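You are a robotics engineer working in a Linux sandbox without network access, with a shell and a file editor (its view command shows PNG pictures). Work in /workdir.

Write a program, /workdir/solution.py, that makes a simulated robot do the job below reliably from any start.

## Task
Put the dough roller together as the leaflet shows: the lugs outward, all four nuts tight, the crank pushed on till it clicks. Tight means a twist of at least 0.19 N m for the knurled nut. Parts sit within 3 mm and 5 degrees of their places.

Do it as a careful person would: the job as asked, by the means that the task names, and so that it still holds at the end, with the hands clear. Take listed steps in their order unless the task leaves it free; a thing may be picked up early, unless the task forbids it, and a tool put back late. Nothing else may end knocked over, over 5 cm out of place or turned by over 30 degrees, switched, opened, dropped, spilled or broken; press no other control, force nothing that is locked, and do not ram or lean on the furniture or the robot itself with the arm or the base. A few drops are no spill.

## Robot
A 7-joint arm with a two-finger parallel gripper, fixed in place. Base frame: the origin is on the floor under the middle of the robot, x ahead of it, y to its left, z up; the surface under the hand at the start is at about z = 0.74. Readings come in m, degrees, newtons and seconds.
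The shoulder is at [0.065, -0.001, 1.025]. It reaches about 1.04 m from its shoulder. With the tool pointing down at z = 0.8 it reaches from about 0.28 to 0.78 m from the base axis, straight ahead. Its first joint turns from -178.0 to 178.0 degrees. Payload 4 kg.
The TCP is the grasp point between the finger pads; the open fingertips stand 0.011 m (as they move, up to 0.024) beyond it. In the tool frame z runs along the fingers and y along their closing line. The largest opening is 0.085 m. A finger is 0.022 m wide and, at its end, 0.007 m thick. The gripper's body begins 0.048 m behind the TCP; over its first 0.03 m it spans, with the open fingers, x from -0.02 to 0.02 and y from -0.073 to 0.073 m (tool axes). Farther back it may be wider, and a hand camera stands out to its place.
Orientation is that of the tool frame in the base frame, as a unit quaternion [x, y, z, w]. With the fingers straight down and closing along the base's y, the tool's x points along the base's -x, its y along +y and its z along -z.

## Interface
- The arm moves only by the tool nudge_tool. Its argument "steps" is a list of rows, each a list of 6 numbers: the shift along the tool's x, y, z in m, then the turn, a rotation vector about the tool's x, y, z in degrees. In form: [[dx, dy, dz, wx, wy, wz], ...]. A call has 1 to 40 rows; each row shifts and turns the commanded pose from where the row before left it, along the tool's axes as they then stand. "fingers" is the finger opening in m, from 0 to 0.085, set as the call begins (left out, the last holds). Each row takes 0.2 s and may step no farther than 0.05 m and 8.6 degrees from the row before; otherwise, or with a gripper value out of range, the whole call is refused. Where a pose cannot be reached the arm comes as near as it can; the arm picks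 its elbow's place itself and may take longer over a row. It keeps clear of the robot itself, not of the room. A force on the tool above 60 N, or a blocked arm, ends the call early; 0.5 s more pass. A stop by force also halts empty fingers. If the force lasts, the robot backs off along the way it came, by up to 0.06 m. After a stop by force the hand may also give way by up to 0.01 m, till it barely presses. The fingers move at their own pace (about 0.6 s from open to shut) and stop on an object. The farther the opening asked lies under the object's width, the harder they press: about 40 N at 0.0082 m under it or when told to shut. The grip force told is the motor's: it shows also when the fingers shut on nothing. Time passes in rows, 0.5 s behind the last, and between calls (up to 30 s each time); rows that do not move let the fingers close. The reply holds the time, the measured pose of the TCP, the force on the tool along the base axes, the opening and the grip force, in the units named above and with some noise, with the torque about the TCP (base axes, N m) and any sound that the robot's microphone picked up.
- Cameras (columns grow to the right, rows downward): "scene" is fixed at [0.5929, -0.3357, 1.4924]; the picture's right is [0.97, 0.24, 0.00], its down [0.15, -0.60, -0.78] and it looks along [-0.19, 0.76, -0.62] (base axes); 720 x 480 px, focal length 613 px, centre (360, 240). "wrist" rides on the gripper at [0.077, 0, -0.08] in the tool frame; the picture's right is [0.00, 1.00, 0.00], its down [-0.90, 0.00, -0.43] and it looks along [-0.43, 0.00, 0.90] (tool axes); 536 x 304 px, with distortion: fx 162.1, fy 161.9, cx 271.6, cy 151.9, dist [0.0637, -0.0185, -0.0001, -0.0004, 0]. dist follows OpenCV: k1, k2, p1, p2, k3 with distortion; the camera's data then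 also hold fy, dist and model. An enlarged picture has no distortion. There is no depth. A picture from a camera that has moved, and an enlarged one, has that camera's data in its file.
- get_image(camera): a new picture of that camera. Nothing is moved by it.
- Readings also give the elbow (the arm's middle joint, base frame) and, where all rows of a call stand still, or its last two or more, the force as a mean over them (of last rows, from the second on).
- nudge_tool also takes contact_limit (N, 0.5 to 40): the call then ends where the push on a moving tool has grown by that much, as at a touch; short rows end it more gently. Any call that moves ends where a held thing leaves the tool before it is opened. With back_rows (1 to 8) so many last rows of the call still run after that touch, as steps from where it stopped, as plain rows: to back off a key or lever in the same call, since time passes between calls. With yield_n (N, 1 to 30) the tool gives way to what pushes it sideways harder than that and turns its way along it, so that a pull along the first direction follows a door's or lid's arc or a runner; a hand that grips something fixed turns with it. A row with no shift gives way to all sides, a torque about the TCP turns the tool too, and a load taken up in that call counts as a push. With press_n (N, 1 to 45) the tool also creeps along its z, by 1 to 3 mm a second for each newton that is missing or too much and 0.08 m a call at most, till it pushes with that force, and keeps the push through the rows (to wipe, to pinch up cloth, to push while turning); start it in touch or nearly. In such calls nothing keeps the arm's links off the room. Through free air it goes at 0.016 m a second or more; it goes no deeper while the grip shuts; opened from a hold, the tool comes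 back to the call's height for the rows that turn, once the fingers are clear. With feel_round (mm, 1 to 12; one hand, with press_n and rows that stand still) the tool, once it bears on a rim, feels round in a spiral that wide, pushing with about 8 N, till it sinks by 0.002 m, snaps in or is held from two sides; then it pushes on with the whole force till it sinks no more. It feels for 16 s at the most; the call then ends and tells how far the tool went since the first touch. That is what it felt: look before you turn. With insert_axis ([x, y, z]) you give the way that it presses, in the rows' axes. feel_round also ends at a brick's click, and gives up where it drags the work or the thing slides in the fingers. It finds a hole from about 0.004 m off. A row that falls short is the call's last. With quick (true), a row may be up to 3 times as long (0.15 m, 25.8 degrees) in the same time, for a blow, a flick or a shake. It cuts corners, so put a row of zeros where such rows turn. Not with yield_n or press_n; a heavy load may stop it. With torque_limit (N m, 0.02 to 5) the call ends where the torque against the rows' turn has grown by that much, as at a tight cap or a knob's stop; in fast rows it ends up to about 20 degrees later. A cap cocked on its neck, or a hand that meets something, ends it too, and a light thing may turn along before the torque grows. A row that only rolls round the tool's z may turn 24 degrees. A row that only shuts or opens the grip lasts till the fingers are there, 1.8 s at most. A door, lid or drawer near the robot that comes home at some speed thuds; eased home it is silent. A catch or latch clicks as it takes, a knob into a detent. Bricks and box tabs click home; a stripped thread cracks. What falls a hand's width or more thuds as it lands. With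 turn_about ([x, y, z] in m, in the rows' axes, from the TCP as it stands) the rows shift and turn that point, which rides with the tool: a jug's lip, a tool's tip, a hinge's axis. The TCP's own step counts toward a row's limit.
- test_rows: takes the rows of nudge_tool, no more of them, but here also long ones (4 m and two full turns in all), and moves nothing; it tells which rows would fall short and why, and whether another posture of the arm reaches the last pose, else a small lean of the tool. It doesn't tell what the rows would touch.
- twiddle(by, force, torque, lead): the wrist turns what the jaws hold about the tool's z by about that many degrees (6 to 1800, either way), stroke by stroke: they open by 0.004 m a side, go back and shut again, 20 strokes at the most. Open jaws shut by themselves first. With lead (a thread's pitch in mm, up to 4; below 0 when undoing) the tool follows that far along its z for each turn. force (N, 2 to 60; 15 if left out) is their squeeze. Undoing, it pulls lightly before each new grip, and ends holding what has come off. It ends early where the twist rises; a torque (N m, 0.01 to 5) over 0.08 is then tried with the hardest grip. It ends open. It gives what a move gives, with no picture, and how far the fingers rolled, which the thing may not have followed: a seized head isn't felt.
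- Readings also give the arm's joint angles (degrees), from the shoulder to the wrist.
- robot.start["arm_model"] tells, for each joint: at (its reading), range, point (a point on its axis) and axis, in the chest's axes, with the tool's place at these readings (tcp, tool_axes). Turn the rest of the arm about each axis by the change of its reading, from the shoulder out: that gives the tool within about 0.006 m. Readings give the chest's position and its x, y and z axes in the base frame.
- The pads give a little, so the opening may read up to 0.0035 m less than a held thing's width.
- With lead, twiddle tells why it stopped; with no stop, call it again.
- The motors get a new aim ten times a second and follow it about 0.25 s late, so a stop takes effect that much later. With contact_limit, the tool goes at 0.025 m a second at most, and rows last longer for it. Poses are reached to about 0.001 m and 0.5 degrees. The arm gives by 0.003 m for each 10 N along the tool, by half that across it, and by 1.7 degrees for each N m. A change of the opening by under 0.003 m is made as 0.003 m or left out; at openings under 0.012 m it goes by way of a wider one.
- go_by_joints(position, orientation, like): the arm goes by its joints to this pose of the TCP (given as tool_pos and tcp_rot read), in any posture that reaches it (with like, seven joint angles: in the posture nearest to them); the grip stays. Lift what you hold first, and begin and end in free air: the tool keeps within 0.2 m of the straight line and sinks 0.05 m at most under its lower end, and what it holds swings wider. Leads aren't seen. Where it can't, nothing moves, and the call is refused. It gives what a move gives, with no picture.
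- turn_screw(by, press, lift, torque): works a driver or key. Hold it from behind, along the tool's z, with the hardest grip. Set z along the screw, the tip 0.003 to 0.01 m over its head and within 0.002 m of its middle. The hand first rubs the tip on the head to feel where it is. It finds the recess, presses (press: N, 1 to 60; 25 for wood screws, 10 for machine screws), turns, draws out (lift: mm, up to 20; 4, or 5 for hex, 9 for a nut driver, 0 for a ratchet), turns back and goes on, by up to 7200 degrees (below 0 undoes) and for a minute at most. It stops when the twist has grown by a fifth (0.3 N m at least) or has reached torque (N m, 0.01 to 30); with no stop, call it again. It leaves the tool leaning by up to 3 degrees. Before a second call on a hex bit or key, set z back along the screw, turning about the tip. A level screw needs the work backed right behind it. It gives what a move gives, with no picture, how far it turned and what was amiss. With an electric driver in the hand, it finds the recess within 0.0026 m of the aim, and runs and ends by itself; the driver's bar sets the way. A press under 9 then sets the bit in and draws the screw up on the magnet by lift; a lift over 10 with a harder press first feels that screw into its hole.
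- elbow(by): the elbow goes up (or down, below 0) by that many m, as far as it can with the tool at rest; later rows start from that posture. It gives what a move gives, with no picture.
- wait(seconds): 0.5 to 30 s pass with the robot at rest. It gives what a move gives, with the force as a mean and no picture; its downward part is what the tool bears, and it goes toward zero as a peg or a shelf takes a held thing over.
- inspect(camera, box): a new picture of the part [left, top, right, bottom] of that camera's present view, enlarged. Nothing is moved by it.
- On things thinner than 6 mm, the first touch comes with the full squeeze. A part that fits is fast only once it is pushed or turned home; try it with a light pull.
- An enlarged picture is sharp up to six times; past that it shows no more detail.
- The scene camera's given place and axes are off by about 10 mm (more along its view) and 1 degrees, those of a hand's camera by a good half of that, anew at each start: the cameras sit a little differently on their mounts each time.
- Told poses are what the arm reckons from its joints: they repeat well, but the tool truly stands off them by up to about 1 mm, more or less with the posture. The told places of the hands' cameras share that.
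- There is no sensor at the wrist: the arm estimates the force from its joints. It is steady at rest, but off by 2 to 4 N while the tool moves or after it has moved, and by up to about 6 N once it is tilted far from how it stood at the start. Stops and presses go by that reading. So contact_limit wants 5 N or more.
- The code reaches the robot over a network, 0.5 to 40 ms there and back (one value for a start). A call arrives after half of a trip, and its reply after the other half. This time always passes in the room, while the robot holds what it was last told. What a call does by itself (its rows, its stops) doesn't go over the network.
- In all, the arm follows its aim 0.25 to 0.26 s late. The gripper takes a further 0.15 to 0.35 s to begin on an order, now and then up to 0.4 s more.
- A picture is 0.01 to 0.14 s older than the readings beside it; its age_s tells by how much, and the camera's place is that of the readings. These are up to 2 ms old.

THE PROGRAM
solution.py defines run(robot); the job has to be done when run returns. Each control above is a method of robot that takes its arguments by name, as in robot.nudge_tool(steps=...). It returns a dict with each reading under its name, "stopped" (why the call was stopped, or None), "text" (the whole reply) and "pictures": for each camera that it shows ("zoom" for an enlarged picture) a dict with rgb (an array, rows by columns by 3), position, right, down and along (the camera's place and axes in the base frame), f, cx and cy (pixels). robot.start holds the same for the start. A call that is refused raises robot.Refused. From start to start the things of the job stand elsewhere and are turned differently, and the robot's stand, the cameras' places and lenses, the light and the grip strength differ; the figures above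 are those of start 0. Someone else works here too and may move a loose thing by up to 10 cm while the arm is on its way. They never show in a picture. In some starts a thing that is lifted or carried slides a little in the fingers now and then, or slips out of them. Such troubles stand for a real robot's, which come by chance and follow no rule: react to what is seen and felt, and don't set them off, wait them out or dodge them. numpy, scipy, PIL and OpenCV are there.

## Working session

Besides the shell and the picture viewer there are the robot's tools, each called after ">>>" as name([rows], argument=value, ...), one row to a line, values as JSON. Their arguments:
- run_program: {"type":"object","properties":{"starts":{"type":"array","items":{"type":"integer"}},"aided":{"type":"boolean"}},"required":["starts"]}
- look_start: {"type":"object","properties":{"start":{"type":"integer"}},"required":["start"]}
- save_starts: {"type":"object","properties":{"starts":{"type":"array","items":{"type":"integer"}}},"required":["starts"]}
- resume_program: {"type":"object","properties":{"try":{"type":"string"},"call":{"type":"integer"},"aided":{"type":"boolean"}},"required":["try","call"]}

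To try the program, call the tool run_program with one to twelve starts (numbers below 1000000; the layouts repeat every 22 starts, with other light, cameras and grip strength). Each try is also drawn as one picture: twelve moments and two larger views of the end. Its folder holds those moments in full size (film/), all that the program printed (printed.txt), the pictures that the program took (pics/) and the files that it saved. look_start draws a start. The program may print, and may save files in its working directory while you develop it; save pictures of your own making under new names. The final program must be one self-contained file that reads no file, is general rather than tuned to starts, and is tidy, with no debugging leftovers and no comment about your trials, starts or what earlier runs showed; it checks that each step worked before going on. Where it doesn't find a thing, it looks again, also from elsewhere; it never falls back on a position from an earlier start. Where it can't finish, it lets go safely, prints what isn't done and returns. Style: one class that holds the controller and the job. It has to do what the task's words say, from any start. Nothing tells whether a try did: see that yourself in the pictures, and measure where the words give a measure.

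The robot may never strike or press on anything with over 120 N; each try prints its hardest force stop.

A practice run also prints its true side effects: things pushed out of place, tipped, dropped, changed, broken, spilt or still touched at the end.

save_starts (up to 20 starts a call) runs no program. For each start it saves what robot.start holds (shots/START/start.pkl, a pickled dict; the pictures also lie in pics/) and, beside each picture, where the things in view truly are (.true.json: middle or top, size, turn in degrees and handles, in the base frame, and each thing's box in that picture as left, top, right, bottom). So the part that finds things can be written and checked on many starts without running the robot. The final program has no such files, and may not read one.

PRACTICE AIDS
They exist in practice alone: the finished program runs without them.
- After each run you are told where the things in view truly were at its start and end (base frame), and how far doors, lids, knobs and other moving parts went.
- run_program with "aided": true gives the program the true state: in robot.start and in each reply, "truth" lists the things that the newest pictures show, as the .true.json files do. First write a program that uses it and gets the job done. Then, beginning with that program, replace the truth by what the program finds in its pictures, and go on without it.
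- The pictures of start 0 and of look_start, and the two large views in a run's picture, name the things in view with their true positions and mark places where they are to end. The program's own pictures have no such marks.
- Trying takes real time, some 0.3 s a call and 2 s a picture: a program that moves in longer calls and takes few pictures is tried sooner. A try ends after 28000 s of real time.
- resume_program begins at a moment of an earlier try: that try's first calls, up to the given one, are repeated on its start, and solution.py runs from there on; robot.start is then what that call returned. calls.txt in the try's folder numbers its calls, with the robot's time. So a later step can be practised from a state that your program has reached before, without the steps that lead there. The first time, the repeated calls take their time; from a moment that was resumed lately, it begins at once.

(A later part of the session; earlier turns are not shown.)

```bash
cd /workdir && wc -l src/*.py dev/*.py && cat build.sh
```

```text
    18 src/a_head.py
   198 src/b_geom.py
   128 src/c_models.py
   337 src/d_vision.py
   183 src/e_plan.py
   788 src/f_job.py
    68 dev/base.py
    23 dev/chkhand.py
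    24 dev/colours.py
    31 dev/dist.py
    13 dev/e1.py
    39 dev/e2.py
    52 dev/e3.py
    31 dev/e4.py
    16 dev/exp_head.py
    36 dev/fitframe.py
    16 dev/fitframe2.py
    35 dev/fitframe3.py
    42 dev/fitrest.py
    30 dev/fitrest2.py
   130 dev/hooks.py
    19 dev/leaf.py
    63 dev/lib.py
    19 dev/mont.py
    17 dev/redo.py
    21 dev/replan.py
    15 dev/show.py
    12 dev/sub.py
    27 dev/t_frame.py
    59 dev/t_plan.py
    12 dev/t_roll.py
  2502 total
#!/bin/bash
# ./build.sh            -> the final program;  ./build.sh dev [python statements] -> with tracing hooks
cd /workdir
cat src/*.py > solution.py
if [ "$1" = dev ]; then cat dev/hooks.py >> solution.py; printf 'VERBOSE=False\nOVERLAYS=1\n%s\n' "$2" >> solution.py; fi
python3 -m py_compile solution.py && wc -l solution.py
```

```bash
cd /workdir && cat -n src/f_job.py | sed -n 1,420p
```

```text
     1	
     2	
     3	# ---------------------------------------------------------------- the job
     4	
     5	STEPS = ("bush", "driving roller", "spacer", "idle roller", "pressure block", "bridge", "nut", "crank")
     6	PATCHES = (("pale", 2.5e-3, 2.5e-2, tuple(ROLLERS)), ("pale", 2e-4, 4e-3, ("spacer",)),
     7	           ("green", 2.5e-4, 4e-3, ("bridge", "crank")), ("brass", 2e-4, 3e-3, ("bush",)),
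     8	           ("red", 2e-4, 3e-3, ("pressure block",)), ("black", 1.3e-4, 1.6e-3, ("nut",)))
     9	STATIONS = ((-0.3, -0.03), (0.28, -0.03), (0.12, 0.22), (0.0, -0.17), (-0.14, 0.17), (0.36, 0.2), (-0.42, -0.16),
    10	            (0.36, -0.17))
    11	SLIDES = [(across, along, pitch) for across, along in ((0, 0), (0, 6), (-6, 2), (6, 2)) for pitch in (-14, 0, 14)]
    12	CRUISE, AMPLE, SURE = 0.33, 6 * MM, 0.45
    13	PITCH, THREAD = 1 * MM, 6.4 * MM
    14	
    15	
    16	def thing(kind, pose, askew=False):
    17	    return Record(kind=kind, shape=shape_of(kind), pose=pose, askew=askew, regrips=0)
    18	
    19	
    20	def place_for(pose, entry, cost=0.0, seat=None, turning=False):
    21	    """Where a part may be let go, the way in (backward from there), and the seat in which it then ends."""
    22	    return Record(pose=pose, entry=entry, cost=cost, seat=seat, turning=turning)
    23	
    24	
    25	class DoughRollerJob:
    26	    """Controller and job. A step that goes wrong raises RuntimeError; the part is then tried anew."""
    27	
    28	    def __init__(self, robot):
    29	        self.robot = robot
    30	        self.arm = measure_arm(robot.start)
    31	        self.frame = self.held = self.put = None
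    32	        self.fixed, self.loose, self.ground, self.way = [], [], [], []
    33	        self.mishap, self.clicked = None, False
    34	        self.read(robot.start)
    35	        self.lens = robot.start["pictures"]["wrist"]
    36	        self.camera = inverse(self.tool) @ make_view(self.lens).told
    37	        self.mount = np.eye(4)
    38	        self.table, self.table_colour = 0.74, None
    39	
    40	    # ------------------------------------------------------------ moving
    41	
    42	    def read(self, reply):
    43	        """Takes in the readings of a call; tells why the call stopped early, if it did."""
    44	        self.reply = reply
    45	        for line in reply["text"].splitlines():
    46	            if line.startswith("heard"):
    47	                self.clicked = "pop" not in line and (self.clicked or "snap" in line or "click" in line)
    48	        self.tool = shift(*reply["tool_pos"])
    49	        self.tool[:3, :3] = Rotation.from_quat(reply["tcp_rot"]).as_matrix()
    50	        self.aim = self.tool
    51	        if self.held and reply["opening"] / MM < self.held.grip.width - 6:
    52	            kind, self.held = self.held.kind, None
    53	            self.mishap = self.tool[:3, 3] * (1, 1, 0) + self.table * UP
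    54	            raise RuntimeError(f"the {kind} has left the fingers")
    55	        return reply["stopped"]
    56	
    57	    def follow(self, poses, step=0.03, **options):
    58	        """Moves the tool through these poses; tells why it stopped early, if it did.
    59	
    60	        Rows count from the commanded pose, which is not told: aim is a running guess at it.
    61	        """
    62	        path = [self.aim]
    63	        for pose in poses:
    64	            path += between(path[-1], pose, step)
    65	        moves = [inverse(a) @ b for a, b in zip(path, path[1:])]
    66	        rows = [[*map(float, move[:3, 3]), *map(float, np.degrees(rotation_vector(move)))] for move in moves]
    67	        for first in range(0, len(rows), 40):
    68	            stop = self.read(self.robot.nudge_tool(steps=rows[first:first + 40], **options))
    69	            if stop:
    70	                return stop
    71	        distance, angle = gap(path[-1], self.tool)
    72	        if distance < 0.003 and angle < 1.5:
    73	            self.aim = blend(path[-1], self.tool, 0.45)
    74	        return None
    75	
    76	    def move(self, poses, step=0.03, **options):
    77	        """Moves through free air, and checks that the tool got there."""
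    78	        stop = self.follow(poses, step, **options)
    79	        distance, angle = gap(self.tool, poses[-1])
    80	        if distance > (0.003 if stop else 0.01) or angle > 4:
    81	            raise RuntimeError(f"the hand did not get where it was to go ({stop})")
    82	
    83	    def set_fingers(self, opening):
    84	        aim = self.aim
    85	        self.read(self.robot.nudge_tool(steps=[[0.0] * 6], fingers=float(min(opening, 85) * MM)))
    86	        self.aim = aim
    87	
    88	    def leave(self):
    89	        """Goes up the rest of the way that the hand is on."""
    90	        if len(self.way) > 1:
    91	            ahead = 1 + int(np.argmin([min(gap(pose, self.tool)[0] for pose in between(a, b, 0.003))
    92	                                       for a, b in zip(self.way, self.way[1:])]))
    93	            if ahead == 1 and gap(self.tool, self.way[1])[0] > 0.004:
    94	                self.move([self.way[1]], 0.01)
    95	            if len(self.way) > 2:
    96	                self.move(self.way[max(ahead, 2):])
    97	        self.way = []
    98	
    99	    def back_out(self):
   100	        """Gets the hand into free air after a mishap: by the way it came, or else straight up."""
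   101	        for _ in range(2):
   102	            try:
   103	                return self.leave()
   104	            except (RuntimeError, self.robot.Refused) as trouble:
   105	                print(f"backing out: {trouble}")
   106	        self.way = []
   107	        self.follow([shift(z=max(0.0, self.table + CRUISE - self.tool[2, 3])) @ self.tool], contact_limit=15)
   108	
   109	    def fly(self, way):
   110	        """Goes to the top of a way."""
   111	        self.leave()
   112	        top, joints = way[-1], posture(self.arm, way[-1])
   113	        if np.abs(joints - self.reply["joint angles"]).max() < 5:
   114	            return
   115	        try:
   116	            stop = self.read(self.robot.go_by_joints(
   117	                position=top[:3, 3].tolist(), orientation=Rotation.from_matrix(top[:3, :3]).as_quat().tolist(),
   118	                like=joints.tolist()))
   119	        except self.robot.Refused:
   120	            poses = [tool_at(self.arm, angles) for angles in np.linspace(self.reply["joint angles"], joints, 16)[1:-1]]
   121	            floor = min(self.tool[2, 3], top[2, 3])
   122	            stop = self.follow([shift(z=max(0, floor - pose[2, 3])) @ pose for pose in poses] + [top])
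   123	        if stop or gap(self.tool, top)[0] > 0.03:
   124	            raise RuntimeError(f"the arm did not get across ({stop})")
   125	
   126	    def descend(self, way, until=1):
   127	        """Goes down a way, to its last stretch."""
   128	        self.way = way
   129	        if len(way) > until:
   130	            self.move(way[until:][::-1])
   131	
   132	    def go_before(self, way):
   133	        """Goes to the beginning of a way's last stretch, from anywhere."""
   134	        if gap(self.tool, way[1])[0] > 0.02:
   135	            self.fly(way)
   136	            self.descend(way)
   137	        else:
   138	            self.way = way
   139	            self.move([way[1]], 0.004)
   140	
   141	    def settle(self, pose, back):
   142	        """Comes to a pose again and again from a little way back, till the joints' friction is made up for."""
   143	        for _ in range(5):
   144	            self.move([shift(*back * 0.006) @ pose, pose], 0.002)
   145	            miss = self.tool[:3, 3] - pose[:3, 3]
   146	            if np.linalg.norm(np.cross(miss, back)) < 0.35 * MM and gap(self.tool, pose)[1] < 0.35:
   147	                break
   148	
   149	    # ------------------------------------------------------------ planning
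   150	
   151	    def obstacles(self, but=None):
   152	        return [(item.shape, item.pose) for item in self.fixed + self.loose if item is not but]
   153	
   154	    def plan_way(self, tool, choices, opening, but=None, load=None, beside=None):
   155	        """The roomiest way up from a tool pose that begins with one of these choices of legs.
   156	
   157	        load rides on the tool and must be clear after the first leg; beside stays where it is.
   158	        """
   159	        hand, obstacles = hand_shape(round(opening)), self.obstacles(but)
   160	        best = None
   161	        for legs in choices:
   162	            poses = way_up(self.arm, tool, legs, self.table + CRUISE)
   163	            if poses is None or lowest(hand, tool) < self.table + MM:
   164	                continue
   165	            if beside and room_along(self.arm, poses[:3], [(hand, np.eye(4))], [beside], MM) < min(
   166	                    0.4 * MM, clearance(hand, tool, [beside]) - 0.2 * MM):
   167	                continue
   168	            room = room_along(self.arm, poses, [(hand, np.eye(4))], obstacles, AMPLE)
   169	            if room < MM or (best and room <= best.room):
   170	                continue
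   171	            if load and room_along(self.arm, poses[1:], [load], obstacles, 2 * MM) < MM:
   172	                continue
   173	            best = Record(poses=poses, room=room, cost=1.2 * ((AMPLE - room) / MM) ** 2)
   174	            if room >= AMPLE:
   175	                break
   176	        return best
   177	
   178	    def plan_call(self, part, grip, place, slack, entry=None):
   179	        """The ways of the empty and of the loaded hand to a part that lies, or is to lie, at place."""
   180	        tool = place @ grip.pose
   181	        back = -tool[:3, 2]
   182	        taken = part is self.held
   183	        if not taken and clearance(hand_shape(round(grip.width + 2)), tool, [(part.shape, place)], MM) < 0.3 * MM:
   184	            return None
   185	        lifts = [[0.04 * UP], [0.012 * UP, 0.12 * back], [0.09 * UP]] if entry is None else [[entry]]
   186	        loaded = self.plan_way(tool, lifts, grip.width, part, load=(part.shape, inverse(grip.pose)))
   187	        empty = loaded and self.plan_way(tool, [[0.055 * back], [0.055 * UP], [0.055 * back, 0.08 * back]],
   188	                                         grip.width + slack, part, beside=(part.shape, place))
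   189	        return empty and Record(place=place, grip=grip, tool=tool, loaded=loaded.poses, empty=empty.poses,
   190	                                cost=max(loaded.cost, empty.cost))
   191	
   192	    def effort(self, place, grip):
   193	        return strain(self.arm, place.pose @ grip.pose, place.turning) + place.cost
   194	
   195	    def plan_put(self, part, grip, goal, bound=np.inf):
   196	        """The best way to bring a part in this grip to one of the goal's places."""
   197	        best = None
   198	        costs = [self.effort(place, grip) for place in goal]
   199	        for rank, k in enumerate(np.argsort(costs)):
   200	            if costs[k] >= bound - 1 or rank > (5 if best else 12):
   201	                break
   202	            call = self.plan_call(part, grip, goal[k].pose, 6, goal[k].entry)
   203	            if call and call.cost + costs[k] < bound:
   204	                best, call.goal = call, goal[k]
   205	                bound = best.cost = call.cost + costs[k]
   206	        return best
   207	
   208	    def plan_carry(self, part, goal, bound=np.inf):
   209	        """The best grip for taking a lying part to the goal."""
   210	        best = None
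   211	        final = goal[0].seat is not None
   212	        grips = [grip for grip in grips_for(part.kind, part.pose, self.table, part.askew) if grip.fits or not final]
   213	        near = [grip.cost + 8 * grip.skew * final + strain(self.arm, part.pose @ grip.pose) for grip in grips]
   214	        far = [min(self.effort(place, grip) for place in goal) if cost < np.inf else np.inf
   215	               for grip, cost in zip(grips, near)]
   216	        patience = 400
   217	        for k in np.argsort(np.add(near, far)):
   218	            patience -= 1
   219	            if near[k] + far[k] >= bound or patience < 0:
   220	                break
   221	            pick = self.plan_call(part, grips[k], part.pose, 12)
   222	            if pick:
   223	                cost = near[k] + pick.cost
   224	                put = self.plan_put(part, grips[k], goal, bound - cost)
   225	                if put:
   226	                    best = Record(part=part, grip=grips[k], pick=pick, goal=goal, final=final, cost=cost + put.cost)
   227	                    bound, patience = best.cost - 3, 30
   228	        return best
   229	
   230	    def seat_goal(self, kind, pose, entry):
   231	        """The places in which a part counts as seated; if need be, a block slides the last bit by itself."""
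   232	        entry = self.frame.pose[:3, :3] @ np.array(entry) * MM
   233	        seats = [self.frame.pose @ pose @ twin for twin in twins(kind)]
   234	        return [place_for(shift(z=short) @ seat, entry - short * UP, short and 35 + short / MM, seat, kind == "nut")
   235	                for seat in seats for short in ((0, 0.007, 0.014) if kind in ("bush", "spacer") else (0,))]
   236	
   237	    def free_spots(self, part):
   238	        """Roomy places on the table, among those where things have been seen standing."""
   239	        hull = ConvexHull(np.array(self.ground)).equations
   240	        grid = np.array([(x, y, 0) for x in np.arange(-0.5, 0.5, 0.025) for y in np.arange(-0.3, 0.3, 0.025)])
   241	        spots = carry(self.frame.pose, grid)
   242	        spots = spots[(spots[:, :2] @ hull[:, :2].T + hull[:, 2]).max(1) < 0.01 - 0.5 * part.shape.radius]
   243	        room = np.min([np.linalg.norm(spots[:, None, :2] - carry(pose, shape.probes[::3])[None, :, :2], axis=2).min(1)
   244	                       - (0.04 if shape.high[2] > 0.1 else 0) for shape, pose in self.obstacles(part)], axis=0)
   245	        room -= part.shape.radius
   246	        costs = 60 * abs(np.linalg.norm(spots[:, :2] - self.arm.shoulder[:2], axis=1) - 0.5) + 400 * np.maximum(0, 0.05 - room)
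   247	        chosen = []
   248	        for k in np.argsort(costs):
   249	            if room[k] > 0 and all(np.linalg.norm(spots[k] - other) > 0.07 for other, _ in chosen):
   250	                chosen.append((spots[k], costs[k]))
   251	        return chosen[:5]
   252	
   253	    def regrip_goals(self, part, seat):
   254	        """Where to set a part down for a new grip: upright, so that it can go on to its seat; or turned halfway."""
   255	        upright, *others = rests(part.kind)
   256	        stands = [(shift(*spot) @ turn("z", yaw), cost) for spot, cost in self.free_spots(part)
   257	                  for yaw in range(0, 360, 20)]
   258	        lying = shift(z=self.table) @ upright
   259	        options = [grip for grip in grips_for(part.kind, lying, self.table) if grip.fits]
   260	        hopes = [grip.cost + 8 * grip.skew + min(self.effort(place, grip) for place in seat) for grip in options]
   261	        finals = []
   262	        for k in np.argsort(hopes):
   263	            if hopes[k] >= min([cost + 8 for _, cost in finals], default=np.inf) or len(finals) > 30:
   264	                break
   265	            put = self.plan_put(part, options[k], seat)
   266	            if put:
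   267	                finals.append((options[k], options[k].cost + 8 * options[k].skew + put.cost))
   268	        places, obstacles = [], self.obstacles(part)
   269	        for stand, cost in stands:
   270	            for total, k in sorted((strain(self.arm, stand @ upright @ grip.pose) + final, k)
   271	                                   for k, (grip, final) in enumerate(finals))[:4]:
   272	                grip = finals[k][0]
   273	                if total < np.inf and clearance(hand_shape(round(grip.width + 12)), stand @ upright @ grip.pose,
   274	                                                obstacles) > AMPLE:
   275	                    places.append(place_for(stand @ upright, 0.025 * UP, cost + total))
   276	                    break
   277	        halfway = [place_for(stand @ rest, 0.025 * UP, cost + 200) for stand, cost in stands for rest in others
   278	                   if part.pose[2, 2] + 0.3 < rest[2, 2] < 0.5]
   279	        return [goal for goal in (places, halfway) if goal]
   280	
   281	    def choose(self, kind, seat):
   282	        """The best part of a kind and its grip: straight to the seat if that goes well, else to a new grip."""
   283	        parts = [part for part in self.loose if part.kind == kind]
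   284	        best = None
   285	        for part in parts:
   286	            best = self.plan_carry(part, seat, best.cost if best else np.inf) or best
   287	        if best is None or best.cost > 40:
   288	            for part in parts:
   289	                for goal in self.regrip_goals(part, seat):
   290	                    plan = self.plan_carry(part, goal, best.cost - 10 if best else np.inf)
   291	                    if plan:
   292	                        best = plan
   293	                        break
   294	        return best
   295	
   296	    # ------------------------------------------------------------ looking
   297	
   298	    def picture(self, points=None):
   299	        """A picture of the hand camera; given points, the part that shows them, enlarged."""
   300	        if points is None:
   301	            picture = self.robot.get_image(camera="wrist")["pictures"]["wrist"]
   302	        else:
   303	            seen = carry(inverse(self.tool @ self.camera @ self.mount), points)
   304	            rays = np.clip(seen[:, :2] / np.maximum(seen[:, 2:], 0.02), -1.7, 1.7)
   305	            square = (rays ** 2).sum(1, keepdims=True)
   306	            k1, k2 = self.lens["dist"][:2]
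   307	            size = np.array(self.lens["rgb"].shape[1::-1], float)
   308	            pixels = np.clip(rays * (1 + k1 * square + k2 * square ** 2) * self.lens["f"]
   309	                             + (self.lens["cx"], self.lens["cy"]), 0, size)
   310	            half = size / 2 * np.clip((np.ptp(pixels, axis=0) / size).max(), 1 / 5.9, 0.98)
   311	            middle = np.clip((pixels.min(0) + pixels.max(0)) / 2, half, size - half)
   312	            picture = self.robot.inspect(camera="wrist", box=np.r_[middle - half, middle + half].tolist())["pictures"]["zoom"]
   313	        view = paint(make_view(picture), self.table_colour)
   314	        view.pose, view.tool = view.told @ self.mount, view.told @ inverse(self.camera)
   315	        view.hand = (hand_shape(round(self.held.grip.width if self.held else self.reply["opening"] / MM), False), view.tool)
   316	        view.blockers = [view.hand] + self.obstacles()
   317	        if points is None:
   318	            self.table_colour = view.table
   319	        return view
   320	
   321	    def around(self, point, radius):
   322	        return point + radius * np.vstack([np.eye(3), -np.eye(3)])
   323	
   324	    def go_and_face(self, point, distance, slopes=(0, 15, 30, 45), bearing=180, spin=0):
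   325	        """Points the camera at a point. Bearing (where the camera stands) and spin (where the picture's
   326	        top is) count from the direction away from the robot. Tells whether there was a way."""
   327	        outward = heading(point - self.arm.shoulder)
   328	        for slope in slopes:
   329	            along = -(turn("z", outward + bearing) @ turn("y", slope))[:3, 2]
   330	            right = unit(np.cross(along, turn("z", outward + spin)[:3, 0]))
   331	            camera = shift(*point - distance * along)
   332	            camera[:3, :3] = np.column_stack([right, np.cross(along, right), along])
   333	            tool = camera @ inverse(self.camera)
   334	            way = strain(self.arm, tool) < 30 and self.plan_way(tool, [[]], 85)
   335	            if way and tool[2, 3] > self.table + 0.24:
   336	                self.fly(way.poses)
   337	                self.descend(way.poses, 0)
   338	                return True
   339	        return False
   340	
   341	    def spot_frame(self, view):
   342	        """The frame's rough pose in a picture, or None."""
   343	        best = (None, 0.3)
   344	        for middle, area in blobs(view, "green", self.table + 0.06, whole=False)[:3]:
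   345	            if area > 3e-3:
   346	                poses = [shift(*middle[:2], self.table) @ turn("z", yaw) for yaw in range(0, 360, 5)]
   347	                best = max(best, locate(shape_of("frame"), [view], poses, 0.13, 0.004)[0], key=lambda fit: fit[1])
   348	        return best[0]
   349	
   350	    def find_frame(self):
   351	        """Finds the frame and the leaflet: in the scene picture, else by looking round with the hand camera."""
   352	        view = paint(make_view(self.robot.get_image(camera="scene")["pictures"]["scene"]))
   353	        rough = self.spot_frame(view)
   354	        for azimuth in (0, 45, -45, 90, -90):
   355	            if rough is None and self.go_and_face(carry(turn("z", azimuth), (0.55, 0, self.table)), 0.48):
   356	                view = self.picture()
   357	                rough = self.spot_frame(view)
   358	        if rough is None:
   359	            raise RuntimeError("the frame was not found")
   360	        view.blockers.append((shape_of("frame"), rough))
   361	        poses = [rough @ shift(x, 0.21) @ turn("z", yaw) for x in (-0.3, 0, 0.3) for yaw in range(-24, 25, 3)]
   362	        leaflet, mark = locate(shape_of("leaflet"), [view], poses, 0.16, 0.005)[0]
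   363	        self.calibrate(rough)
   364	        if mark > 0.2:
   365	            self.fixed.append(thing("leaflet", self.frame.pose @ inverse(rough) @ leaflet))
   366	
   367	    def calibrate(self, rough):
   368	        """Measures the frame's pose, and how the hand camera sits on its mount, from several sides."""
   369	        shape = shape_of("frame")
   370	        self.go_and_face(carry(rough, shape.middle), 0.36)
   371	        pose = self.spot_frame(self.picture())
   372	        if pose is None:
   373	            raise RuntimeError("the hand camera did not find the frame")
   374	        self.frame = thing("frame", pose)
   375	        self.fixed.append(self.frame)
   376	        views = []
   377	        for distance, slopes, bearing, spin in ((0.36, (0, 15), 180, 0), (0.36, (35, 25, 15), 110, -30),
   378	                                                (0.3, (5, 15, 25), 200, -100), (0.36, (35, 25, 15), 250, 30),
   379	                                                (0.3, (5, 15, 25), 160, 100), (0.28, (10, 0), 0, 0)):
   380	            if self.go_and_face(carry(pose, shape.middle), distance, slopes, bearing, spin):
   381	                views.append(self.picture(carry(pose, shape.middle + (shape.vertices - shape.middle) * 1.15)))
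   382	                views[-1].blockers = [views[-1].hand]
   383	
   384	        def place(x, view):
   385	            return pose @ twist(x[:6]), view.told @ twist(x[6:])
   386	
   387	        spread = [0.01, 0.01, 0.002, 0.001, 0.001, 0.05] + [0.006] * 3 + [0.012] * 3
   388	        x, share, _ = fit_edges(shape, views, place, spread, np.array([14, 10, 7, 5, 3, 2, 1, 1]) * MM)
   389	        if share < 0.45:
   390	            raise RuntimeError("the frame could not be measured")
   391	        self.frame.pose, self.mount = pose @ twist(x[:6]), twist(x[6:])
   392	        self.table = self.frame.pose[2, 3]
   393	        self.ground = list(carry(self.frame.pose, shape.vertices)[:, :2])
   394	
   395	    def recognise(self, kinds, spot, radius, views):
   396	        """The part of one of these kinds that the pictures show near a spot; with one picture, an upright one."""
   397	        askew, found = len(views) > 1, []
   398	        for kind in kinds:
   399	            shape = shape_of(kind)
   400	            for pose, mark in locate(shape, views, lying_poses(kind, spot, self.table, not askew), radius,
   401	                                     0.0015 if kind in ROLLERS else 0.0008, 24 if askew else 3, askew):
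   402	                if (mark > SURE and max(in_sight(shape, pose, view) for view in views) > 0.5
   403	                        and min(lowest(shape, pose) - self.table, clearance(shape, pose, self.obstacles())) > -0.005
   404	                        and (kind not in ROLLERS or any(roller_kind(pose, view) == kind for view in views))):
   405	                    if kind in ("spacer", "bridge") and pose[2, 2] < 0:
   406	                        pose = pose @ shift(z=shape.high[2]) @ turn("x", 180)
   407	                    found.append((sum(evidence(shape, pose, view, mark) for view in views), thing(kind, pose, askew)))
   408	                    break
   409	        return max(found, key=lambda entry: entry[0])[1] if found else None
   410	
   411	    def identify(self, kinds, spot, closely=False):
   412	        """Looks for a part of one of these kinds near a spot: from here, or closely from several sides."""
   413	        radius = 0.06 if kinds[0] in ROLLERS or "crank" in kinds else 0.025
   414	        region = self.around(spot, radius + max(shape_of(kind).radius for kind in kinds))
   415	        views = [] if closely else [self.picture(region)]
   416	        for slopes, bearing in (((0, 15, 30), 180), ((30, 20), 90), ((30, 20), 270), ((45, 35), 150), ((45, 35), 210)):
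   417	            if closely and len(views) < 3 and self.go_and_face(spot, 0.38, slopes, bearing):
   418	                views.append(self.picture(region))
   419	        part = views and self.recognise(kinds, spot, radius, views)
   420	        if part:
```

```bash
cd /workdir && cat -n src/f_job.py | sed -n 420,820p
```

```text
   420	        if part:
   421	            self.add(part)
   422	
   423	    def add(self, part):
   424	        """Enters a part in the list of loose ones; under a roller, looks for the cradle."""
   425	        middle = carry(part.pose, part.shape.middle)
   426	        self.loose = [item for item in self.loose
   427	                      if np.linalg.norm(carry(item.pose, item.shape.middle) - middle) > 0.02] + [part]
   428	        self.ground.append(middle[:2])
   429	        if part.kind in ROLLERS and abs(part.pose[2, 3] - self.table - CRADLE_AXIS * MM) < 0.003:
   430	            view = self.picture(self.around(middle, 0.17))
   431	            under = shift(*part.pose[:2, 3], self.table) @ turn("z", heading(part.pose[:3, 0]))
   432	            pose, mark = max((fit_lying(shape_of("cradle"), under @ shift(0, side * CRADLE_LANE * MM), [view],
   433	                                        np.array([3, 2, 1]) * MM) for side in (-1, 1)), key=lambda fit: fit[1])
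   434	            if mark > 0.3 or not any(item.kind == "cradle" for item in self.fixed):
   435	                self.fixed = [item for item in self.fixed if item.kind != "cradle"] + [thing("cradle", pose)]
   436	
   437	    def scan(self):
   438	        """Brings the list of loose parts up to date with a wide picture, which it gives.
   439	
   440	        After a mishap, parts may lie any way up and are left to the closer look of a search.
   441	        """
   442	        view = self.picture()
   443	        self.loose = [part for part in self.loose if not is_missing(part.shape, part.pose, view)]
   444	        for colour, least, most, kinds in PATCHES if self.mishap is None else ():
   445	            tried = []
   446	            while True:
   447	                view.blockers = [view.hand] + self.obstacles()
   448	                spots = [spot for spot, area in blobs(view, colour, self.table + 0.015)
   449	                         if least < area < most and self.within_range(spot, view, tried)]
   450	                if not spots:
   451	                    break
   452	                tried.append(spots[0])
   453	                self.identify(kinds, spots[0])
   454	        return view
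   455	
   456	    def within_range(self, spot, view, tried):
   457	        return (np.linalg.norm(spot - self.frame.pose[:3, 3]) < 0.75 and np.linalg.norm(spot - view.pose[:3, 3]) < 0.62
   458	                and all(np.linalg.norm(spot - other) > 0.025 for other in tried))
   459	
   460	    def missing(self, kinds):
   461	        """The kinds of which not all parts have been found."""
   462	        known = [item.kind for item in self.fixed + self.loose]
   463	        return [kind for kind in kinds if known.count(kind) < len(seats_for(kind))]
   464	
   465	    def search(self, kinds):
   466	        """Looks over the table from one station after another, till no part of these kinds is missing."""
   467	        stations = list(carry(self.frame.pose, [(x, y, 0) for x, y in STATIONS]))
   468	        for spin in (0, 80, -80):
   469	            tried = {kind: [] for kind in kinds}
   470	            for station in stations if self.mishap is None else [self.mishap] + stations:
   471	                if self.missing(kinds) and self.go_and_face(station, 0.42, spin=spin):
   472	                    view = self.scan()
   473	                    for kind in self.missing(kinds) if self.mishap is not None else ():
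   474	                        self.follow_up(kind, view, tried[kind])
   475	            if self.missing(kinds) and self.mishap is None:
   476	                self.mishap = stations[0]
   477	
   478	    def follow_up(self, kind, view, tried):
   479	        """Looks closely at the patches in a wide picture that might be a missing part, the likeliest first."""
   480	        colour, least, most, _ = next(patch for patch in PATCHES if kind in patch[3])
   481	        view.blockers = [view.hand] + self.obstacles()
   482	        middle = self.frame.pose[:3, 3]
   483	        spots = [first_hit(view.pose[:3, 3], spot, self.obstacles())
   484	                 for bare, reach in ((0.1, np.inf), (0, 0.25)) for spot, area in blobs(view, colour, self.table + 0.015, bare=bare)
   485	                 if 0.5 * least < area < 2 * most and np.linalg.norm(spot - middle) < reach]
   486	        for spot in sorted(spots, key=lambda spot: np.linalg.norm(spot - self.mishap)):
   487	            if self.missing([kind]) and self.within_range(spot, view, tried):
   488	                tried.append(spot)
   489	                self.identify([kind], spot, closely=True)
   490	
   491	    def sight_lying(self, part):
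   492	        """Measures a lying part from close by; tells whether it is still there."""
   493	        middle = carry(part.pose, part.shape.middle)
   494	        view = self.picture(carry(part.pose, part.shape.vertices) * 1.4 - 0.4 * middle)
   495	        view.blockers = [view.hand] + self.obstacles(part)
   496	        pose, mark = fit_lying(part.shape, part.pose, [view], np.array([4, 3, 2, 1, 0.6]) * MM)
   497	        poses = [shift(*middle) @ turn("z", yaw) @ shift(*-middle) @ part.pose for yaw in range(-12, 13, 4)]
   498	        other, other_mark = locate(part.shape, [view], poses, 0.02, 0.0008, tries=1)[0]
   499	        part.pose = other if other_mark > mark + 0.03 else pose
   500	        return max(mark, other_mark) > 0.35
   501	
   502	    def sight_held(self, also=np.zeros((0, 3))):
   503	        """Measures how the held part sits in the fingers, where it may have slid; gives the picture."""
   504	        part = self.held
   505	        corners = carry(self.tool @ inverse(part.grip.pose), part.shape.vertices)
   506	        view = self.picture(np.vstack([corners * 1.3 - 0.3 * corners.mean(0), also]))
   507	        pivot = shift(z=(5 + finger_rise(part.grip.width)) * MM)
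   508	
   509	        def place(x, view):
   510	            return view.tool @ pivot @ twist(x) @ inverse(pivot) @ inverse(part.grip.pose), view.pose
   511	
   512	        near, wide = np.array([[0.001, 0.0001, 0.001, 0.0005, 0.02, 0.0005], [0.005, 0.0001, 0.005, 0.0005, 0.15, 0.0005]])
   513	        x, share, _ = fit_edges(part.shape, [view], place, near, np.array([2, 1.5, 1, 0.5, 0.4]) * MM)
   514	        for across, along, pitch in SLIDES:
   515	            other, other_share, _ = fit_edges(part.shape, [view], place, wide, np.array([4, 2.5, 1.5, 0.8, 0.4]) * MM,
   516	                                              [across * MM, 0, along * MM, 0, np.radians(pitch), 0], most=200)
   517	            if other_share > share + 0.04:
   518	                x, share = other, other_share
   519	        part.grip.pose = inverse(place(x, view)[0]) @ view.tool
   520	        view.blockers.append((part.shape, place(np.zeros(6), view)[0]))
   521	        if share < 0.25:
   522	            raise RuntimeError(f"the {part.kind} cannot be made out in the fingers")
   523	        return view
   524	
   525	    def sight_frame(self, view):
   526	        """The frame's pose as this picture has it."""
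   527	        def place(x, view):
   528	            return self.frame.pose @ twist(x), view.pose
   529	
   530	        view.blockers = [entry for entry in view.blockers if entry[0] is not self.frame.shape]
   531	        x, _, _ = fit_edges(self.frame.shape, [view], place, [0.0007] * 3 + [0.001] * 3, np.array([2, 1, 0.6, 0.4]) * MM)
   532	        return place(x, view)[0]
   533	
   534	    def sight_put(self, put):
   535	        """Corrects the tool's pose at the seat by a picture of both the held part and the frame."""
   536	        part = self.held
   537	        mouth = carry(self.tool @ inverse(part.grip.pose), part.shape.middle) - 0.01 * unit(put.goal.entry)
   538	        view = self.sight_held(self.around(mouth, 0.035))
   539	        put.tool = self.sight_frame(view) @ inverse(self.frame.pose) @ put.place @ part.grip.pose
   540	
   541	    def sight_seated(self, kind, put):
   542	        """The part that is in this seat or on its way in, if there is one."""
   543	        shape, seat, back = shape_of(kind), put.goal.seat, unit(put.goal.entry)
   544	        poses = [seat @ twin for twin in twins(kind)] if kind == "crank" else [seat]
   545	        corners = np.vstack([carry(pose, shape.vertices) for pose in poses])
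   546	        view = self.picture(np.vstack([corners, self.around(corners.mean(0) + 0.005 * back, 0.045)]))
   547	        seen = self.sight_frame(view) @ inverse(self.frame.pose)
   548	        view.blockers = [view.hand] + [(other, seen @ pose) for other, pose in self.obstacles()]
   549	        pose = max(poses, key=lambda pose: colour_match(shape, seen @ pose, view))
   550	        spread = [0.002 if kind in ROLLERS else 0.0003, 0.0003, 0.0003, 0.1 if kind == "crank" else 0.005, 0.005, 0.005, 0.002]
   551	        best, least = None, 0.3
   552	        for short in np.arange(0, np.linalg.norm(put.goal.entry), 0.004):
   553	            def place(x, view, short=short):
   554	                return seen @ shift(*back * (short + x[6])) @ pose @ twist(x[:6]), view.pose
   555	
   556	            x, share, count = fit_edges(shape, [view], place, spread, np.array([2.5, 1.5, 1, 0.5]) * MM, most=200)
   557	            mark = np.sqrt(share * colour_match(shape, place(x, view)[0], view)) * count / (count + 10)
   558	            if mark > least:
   559	                best, least = thing(kind, inverse(seen) @ place(x, view)[0]), mark + 0.05
   560	        return best
   561	
   562	    # ------------------------------------------------------------ handling
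   563	
   564	    def grasp(self, part, grip, way):
   565	        """Goes the last stretch down to a part and shuts the fingers on it."""
   566	        tool = part.pose @ grip.pose
   567	        self.way = [tool, tool @ inverse(way[0]) @ way[1]] + way[2:]
   568	        self.move([self.way[1]])
   569	        self.move([tool], 0.005, contact_limit=8)
   570	        self.set_fingers(0)
   571	        if abs(self.reply["opening"] / MM - grip.width + 1) > 3:
   572	            self.set_fingers(grip.width + 12)
   573	            raise RuntimeError(f"the fingers did not close on the {part.kind} as they should")
   574	        miss = inverse(tool) @ self.tool
   575	        sits = twist(np.r_[miss[:3, 3], rotation_vector(miss)] * (1, 0, 1, 0, 1, 0))
   576	        part.grip, self.held = Record(pose=grip.pose @ sits, width=grip.width), part
   577	
   578	    def pick(self, plan):
   579	        """Takes up a part as planned; tells whether it was still there to be taken."""
   580	        part, grip, way = plan.part, plan.grip, plan.pick.empty
   581	        self.fly(way)
   582	        if self.reply["opening"] < 0.08:
   583	            self.set_fingers(85)
   584	        if self.scan():
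   585	            return False
   586	        self.set_fingers(grip.width + 12)
   587	        self.descend(way)
   588	        there = self.sight_lying(part)
   589	        distance, angle = gap(part.pose, plan.pick.place)
   590	        if there and (distance > 0.005 or angle > 5 and part.kind != "nut"):
   591	            return False
   592	        self.loose = [item for item in self.loose if item is not part]
   593	        if there:
   594	            if part.kind == "nut":
   595	                part.pose[:3, :3] = plan.pick.place[:3, :3]
   596	            self.grasp(part, grip, way)
   597	            self.way = [self.tool, part.pose @ inverse(plan.pick.place) @ plan.pick.loaded[1]] + plan.pick.loaded[2:]
   598	            self.leave()
   599	        return there
   600	
   601	    def release(self, put):
   602	        """Opens the fingers a little and draws them off the part."""
   603	        part, self.held = self.held, None
   604	        self.way = [pose @ inverse(put.empty[0]) @ self.tool for pose in put.empty]
   605	        self.set_fingers(part.grip.width + 6)
   606	        self.move([self.way[1]], 0.01)
   607	
   608	    def set_down(self, goal):
   609	        part = self.held
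   610	        put = self.plan_put(part, part.grip, goal)
   611	        if put is None:
   612	            raise RuntimeError(f"there is no way to set the {part.kind} down")
   613	        self.fly(put.loaded)
   614	        self.descend(put.loaded)
   615	        self.follow([shift(z=-0.004) @ put.tool], 0.003, contact_limit=6)
   616	        part.pose = put.place
   617	        self.loose.append(part)
   618	        if put.place[2, 2] < 0.9:
   619	            self.tumbled.add(part.kind)
   620	        self.release(put)
   621	
   622	    def take(self, kind, seat):
   623	        """Ends with a part of this kind in the hand, in a grip that suits the seat."""
   624	        for _ in range(12):
   625	            if not any(part.kind == kind for part in self.loose):
   626	                self.leave()
   627	                self.set_fingers(85)
   628	                self.scan()
   629	                self.search(lambda: any(part.kind == kind for part in self.loose), (0, 80))
   630	            plan = self.choose(kind, seat)
   631	            if plan is None:
   632	                raise LookupError(f"no {kind} was found that can be taken")
   633	            if self.pick(plan):
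   634	                if plan.final:
   635	                    return
   636	                self.sight_held()
   637	                self.set_down(plan.goal)
   638	        raise RuntimeError(f"the {kind} could not be taken")
   639	
   640	    def line_up(self, seat):
   641	        """Brings the held part before the mouth of its seat; tells whether its grip allows that."""
   642	        part = self.held
   643	        self.sight_held()
   644	        for _ in range(4):
   645	            put = self.plan_put(part, part.grip, seat)
   646	            if put is None:
   647	                return False
   648	            self.put, seat, entry, planned = put, [put.goal], put.goal.entry, put.tool
   649	            self.go_before(put.loaded)
   650	            self.sight_put(put)
   651	            distance, angle = gap(put.tool, planned)
   652	            if distance < 0.0025 and angle < 2:
   653	                self.way = put.loaded = [put.tool, shift(*entry) @ put.tool] + put.loaded[2:]
   654	                self.settle(put.loaded[1], unit(entry))
   655	                return True
   656	        raise RuntimeError(f"the {part.kind} does not keep still in the fingers")
   657	
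   658	    def short_of(self, put):
   659	        return (self.tool[:3, 3] - put.tool[:3, 3]) @ unit(put.goal.entry)
   660	
   661	    def slide_in(self, put, rest=0.0):
   662	        """Moves the part along its way in till it bears, with no more than rest left; feels round if it catches."""
   663	        back = unit(put.goal.entry)
   664	        end = shift(*back * (rest - 0.003)) @ put.tool
   665	        outward = put.place[:3, 0] * (self.held.kind in BLOCKS) * 0.8 * MM
   666	        for attempt in range(4):
   667	            if attempt == 1:
   668	                self.follow([shift(*back * (self.short_of(put) + 0.002) + outward) @ put.tool], 0.002)
   669	                end = shift(*outward) @ end
   670	            elif attempt == 2:
   671	                self.read(self.robot.nudge_tool(steps=[[0.0] * 6] * 3, press_n=8, feel_round=3,
   672	                                                insert_axis=(-back @ self.tool[:3, :3]).tolist()))
   673	                end = shift(*back * (rest - 0.003 - self.short_of(put))) @ self.tool
   674	            if self.short_of(put) > rest - 0.001:
   675	                self.follow([end], 0.004, contact_limit=6)
   676	            if self.short_of(put) < rest + 0.0015:
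   677	                return
   678	        raise RuntimeError(f"the {self.held.kind} did not go in")
   679	
   680	    def bed_roller(self, put):
   681	        """Lays the roller into its bearings, midway between them, so that the next blocks pass its ends."""
   682	        self.slide_in(put)
   683	        self.sight_put(put)
   684	        axis = self.frame.pose[:3, 0]
   685	        for _ in range(6):
   686	            if abs((self.tool[:3, 3] - put.tool[:3, 3]) @ axis - 0.2 * MM) < 0.35 * MM:
   687	                break
   688	            bedded = shift(*axis * 0.2 * MM) @ put.tool
   689	            self.move([shift(z=0.004) @ bedded, bedded], 0.002)
   690	
   691	    def twiddle(self, degrees, torque):
   692	        """Turns the nut on; tells whether its twist rose to this torque."""
   693	        stop = self.read(self.robot.twiddle(by=degrees, force=15, torque=torque, lead=PITCH / MM))
   694	        if stop and "torque asked" not in stop:
   695	            raise RuntimeError(f"the nut could not be turned ({stop})")
   696	        return bool(stop)
   697	
   698	    def screw_down(self, put):
   699	        """Sets the nut on its thread and turns it till it twice resists with well over the twist called tight."""
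   700	        if self.short_of(put) > THREAD + 0.0015:
   701	            self.slide_in(put, THREAD)
   702	        part, self.held = self.held, None
   703	        stops = 0
   704	        for _ in range(7):
   705	            if self.twiddle(1080, 0.3):
   706	                stops += 1 + self.twiddle(90, 0.45)
   707	            if stops >= 2:
   708	                self.held = part
   709	                return
   710	            if self.short_of(put) < -0.003:
   711	                break
   712	        raise RuntimeError("the nut did not get tight")
   713	
   714	    def push(self, way, force):
   715	        """Moves slowly this way till the force has grown by so much; tells whether it did."""
   716	        return bool(self.follow([shift(*way * (6 + force) * MM) @ self.tool], MM, contact_limit=force))
   717	
   718	    def press_on(self, put):
   719	        """Pushes the crank on till it clicks, tries it with a light pull and pushes it home again."""
   720	        back = unit(put.goal.entry)
   721	        self.clicked = False
   722	        self.slide_in(put, 0.004)
   723	        for force in (6, 12, 20, 30):
   724	            if not self.clicked:
   725	                self.push(-back, force)
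   726	        fast = self.push(back, 6) and self.short_of(put) < 0.005
   727	        self.push(-back, 8)
   728	        if not (fast or self.clicked):
   729	            raise RuntimeError("the crank did not click home")
   730	
   731	    def check_seat(self, kind, driven):
   732	        """Looks whether a part sits in the seat last aimed at; takes hold of one that is only on its way in."""
   733	        put = self.put
   734	        self.set_fingers(put.grip.width + 6)
   735	        if gap(self.tool, put.empty[1])[0] > 0.02:
   736	            self.go_before(put.empty)
   737	        part = self.sight_seated(kind, put)
   738	        if part is None:
   739	            self.put = None
   740	            return False
   741	        back = unit(put.goal.entry)
   742	        short = (part.pose[:3, 3] - put.goal.seat[:3, 3]) @ back
   743	        if driven and short < 0.002:
   744	            part.pose[:3, 3] = put.goal.seat[:3, 3]
   745	            self.fixed.append(part)
   746	            return True
   747	        part.pose = shift(*back * short) @ put.goal.seat
   748	        self.grasp(part, put.grip, put.empty)
   749	        self.way = put.loaded
   750	        return False
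   751	
   752	    def fit(self, kind, pose, entry):
   753	        """Puts one part into its seat, and sees that it is there."""
   754	        insert = {"nut": self.screw_down, "crank": self.press_on, "driving roller": self.bed_roller,
   755	                  "idle roller": self.bed_roller}.get(kind, self.slide_in)
   756	        self.put, driven = None, False
   757	        for attempt in range(10):
   758	            seat = self.seat_goal(kind, pose @ turn("x", 11.25 * attempt * (kind == "idle roller")), entry)
   759	            try:
   760	                at_seat = self.put and not self.held
   761	                if at_seat and self.check_seat(kind, driven or insert == self.slide_in):
   762	                    return
   763	                driven = False
   764	                if not self.held:
   765	                    at_seat = False
   766	                    self.take(kind, seat)
   767	                if at_seat or self.line_up(seat):
   768	                    insert(self.put)
   769	                    driven = True
   770	                    self.release(self.put)
   771	                else:
   772	                    self.set_down(self.regrip_goals(self.held, seat)[0])
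   773	            except (RuntimeError, self.robot.Refused) as trouble:
   774	                print(f"{kind}: {trouble}")
   775	                self.back_out()
   776	        raise LookupError(f"no way was found to fit the {kind}")
   777	
   778	    def run(self):
   779	        self.find_frame()
   780	        self.search(lambda: not self.missing(STEPS))
   781	        for kind in STEPS:
   782	            for pose, entry in seats_for(kind):
   783	                self.fit(kind, pose, entry)
   784	        self.leave()
   785	
   786	
   787	def run(robot):
   788	    DoughRollerJob(robot).run()
```

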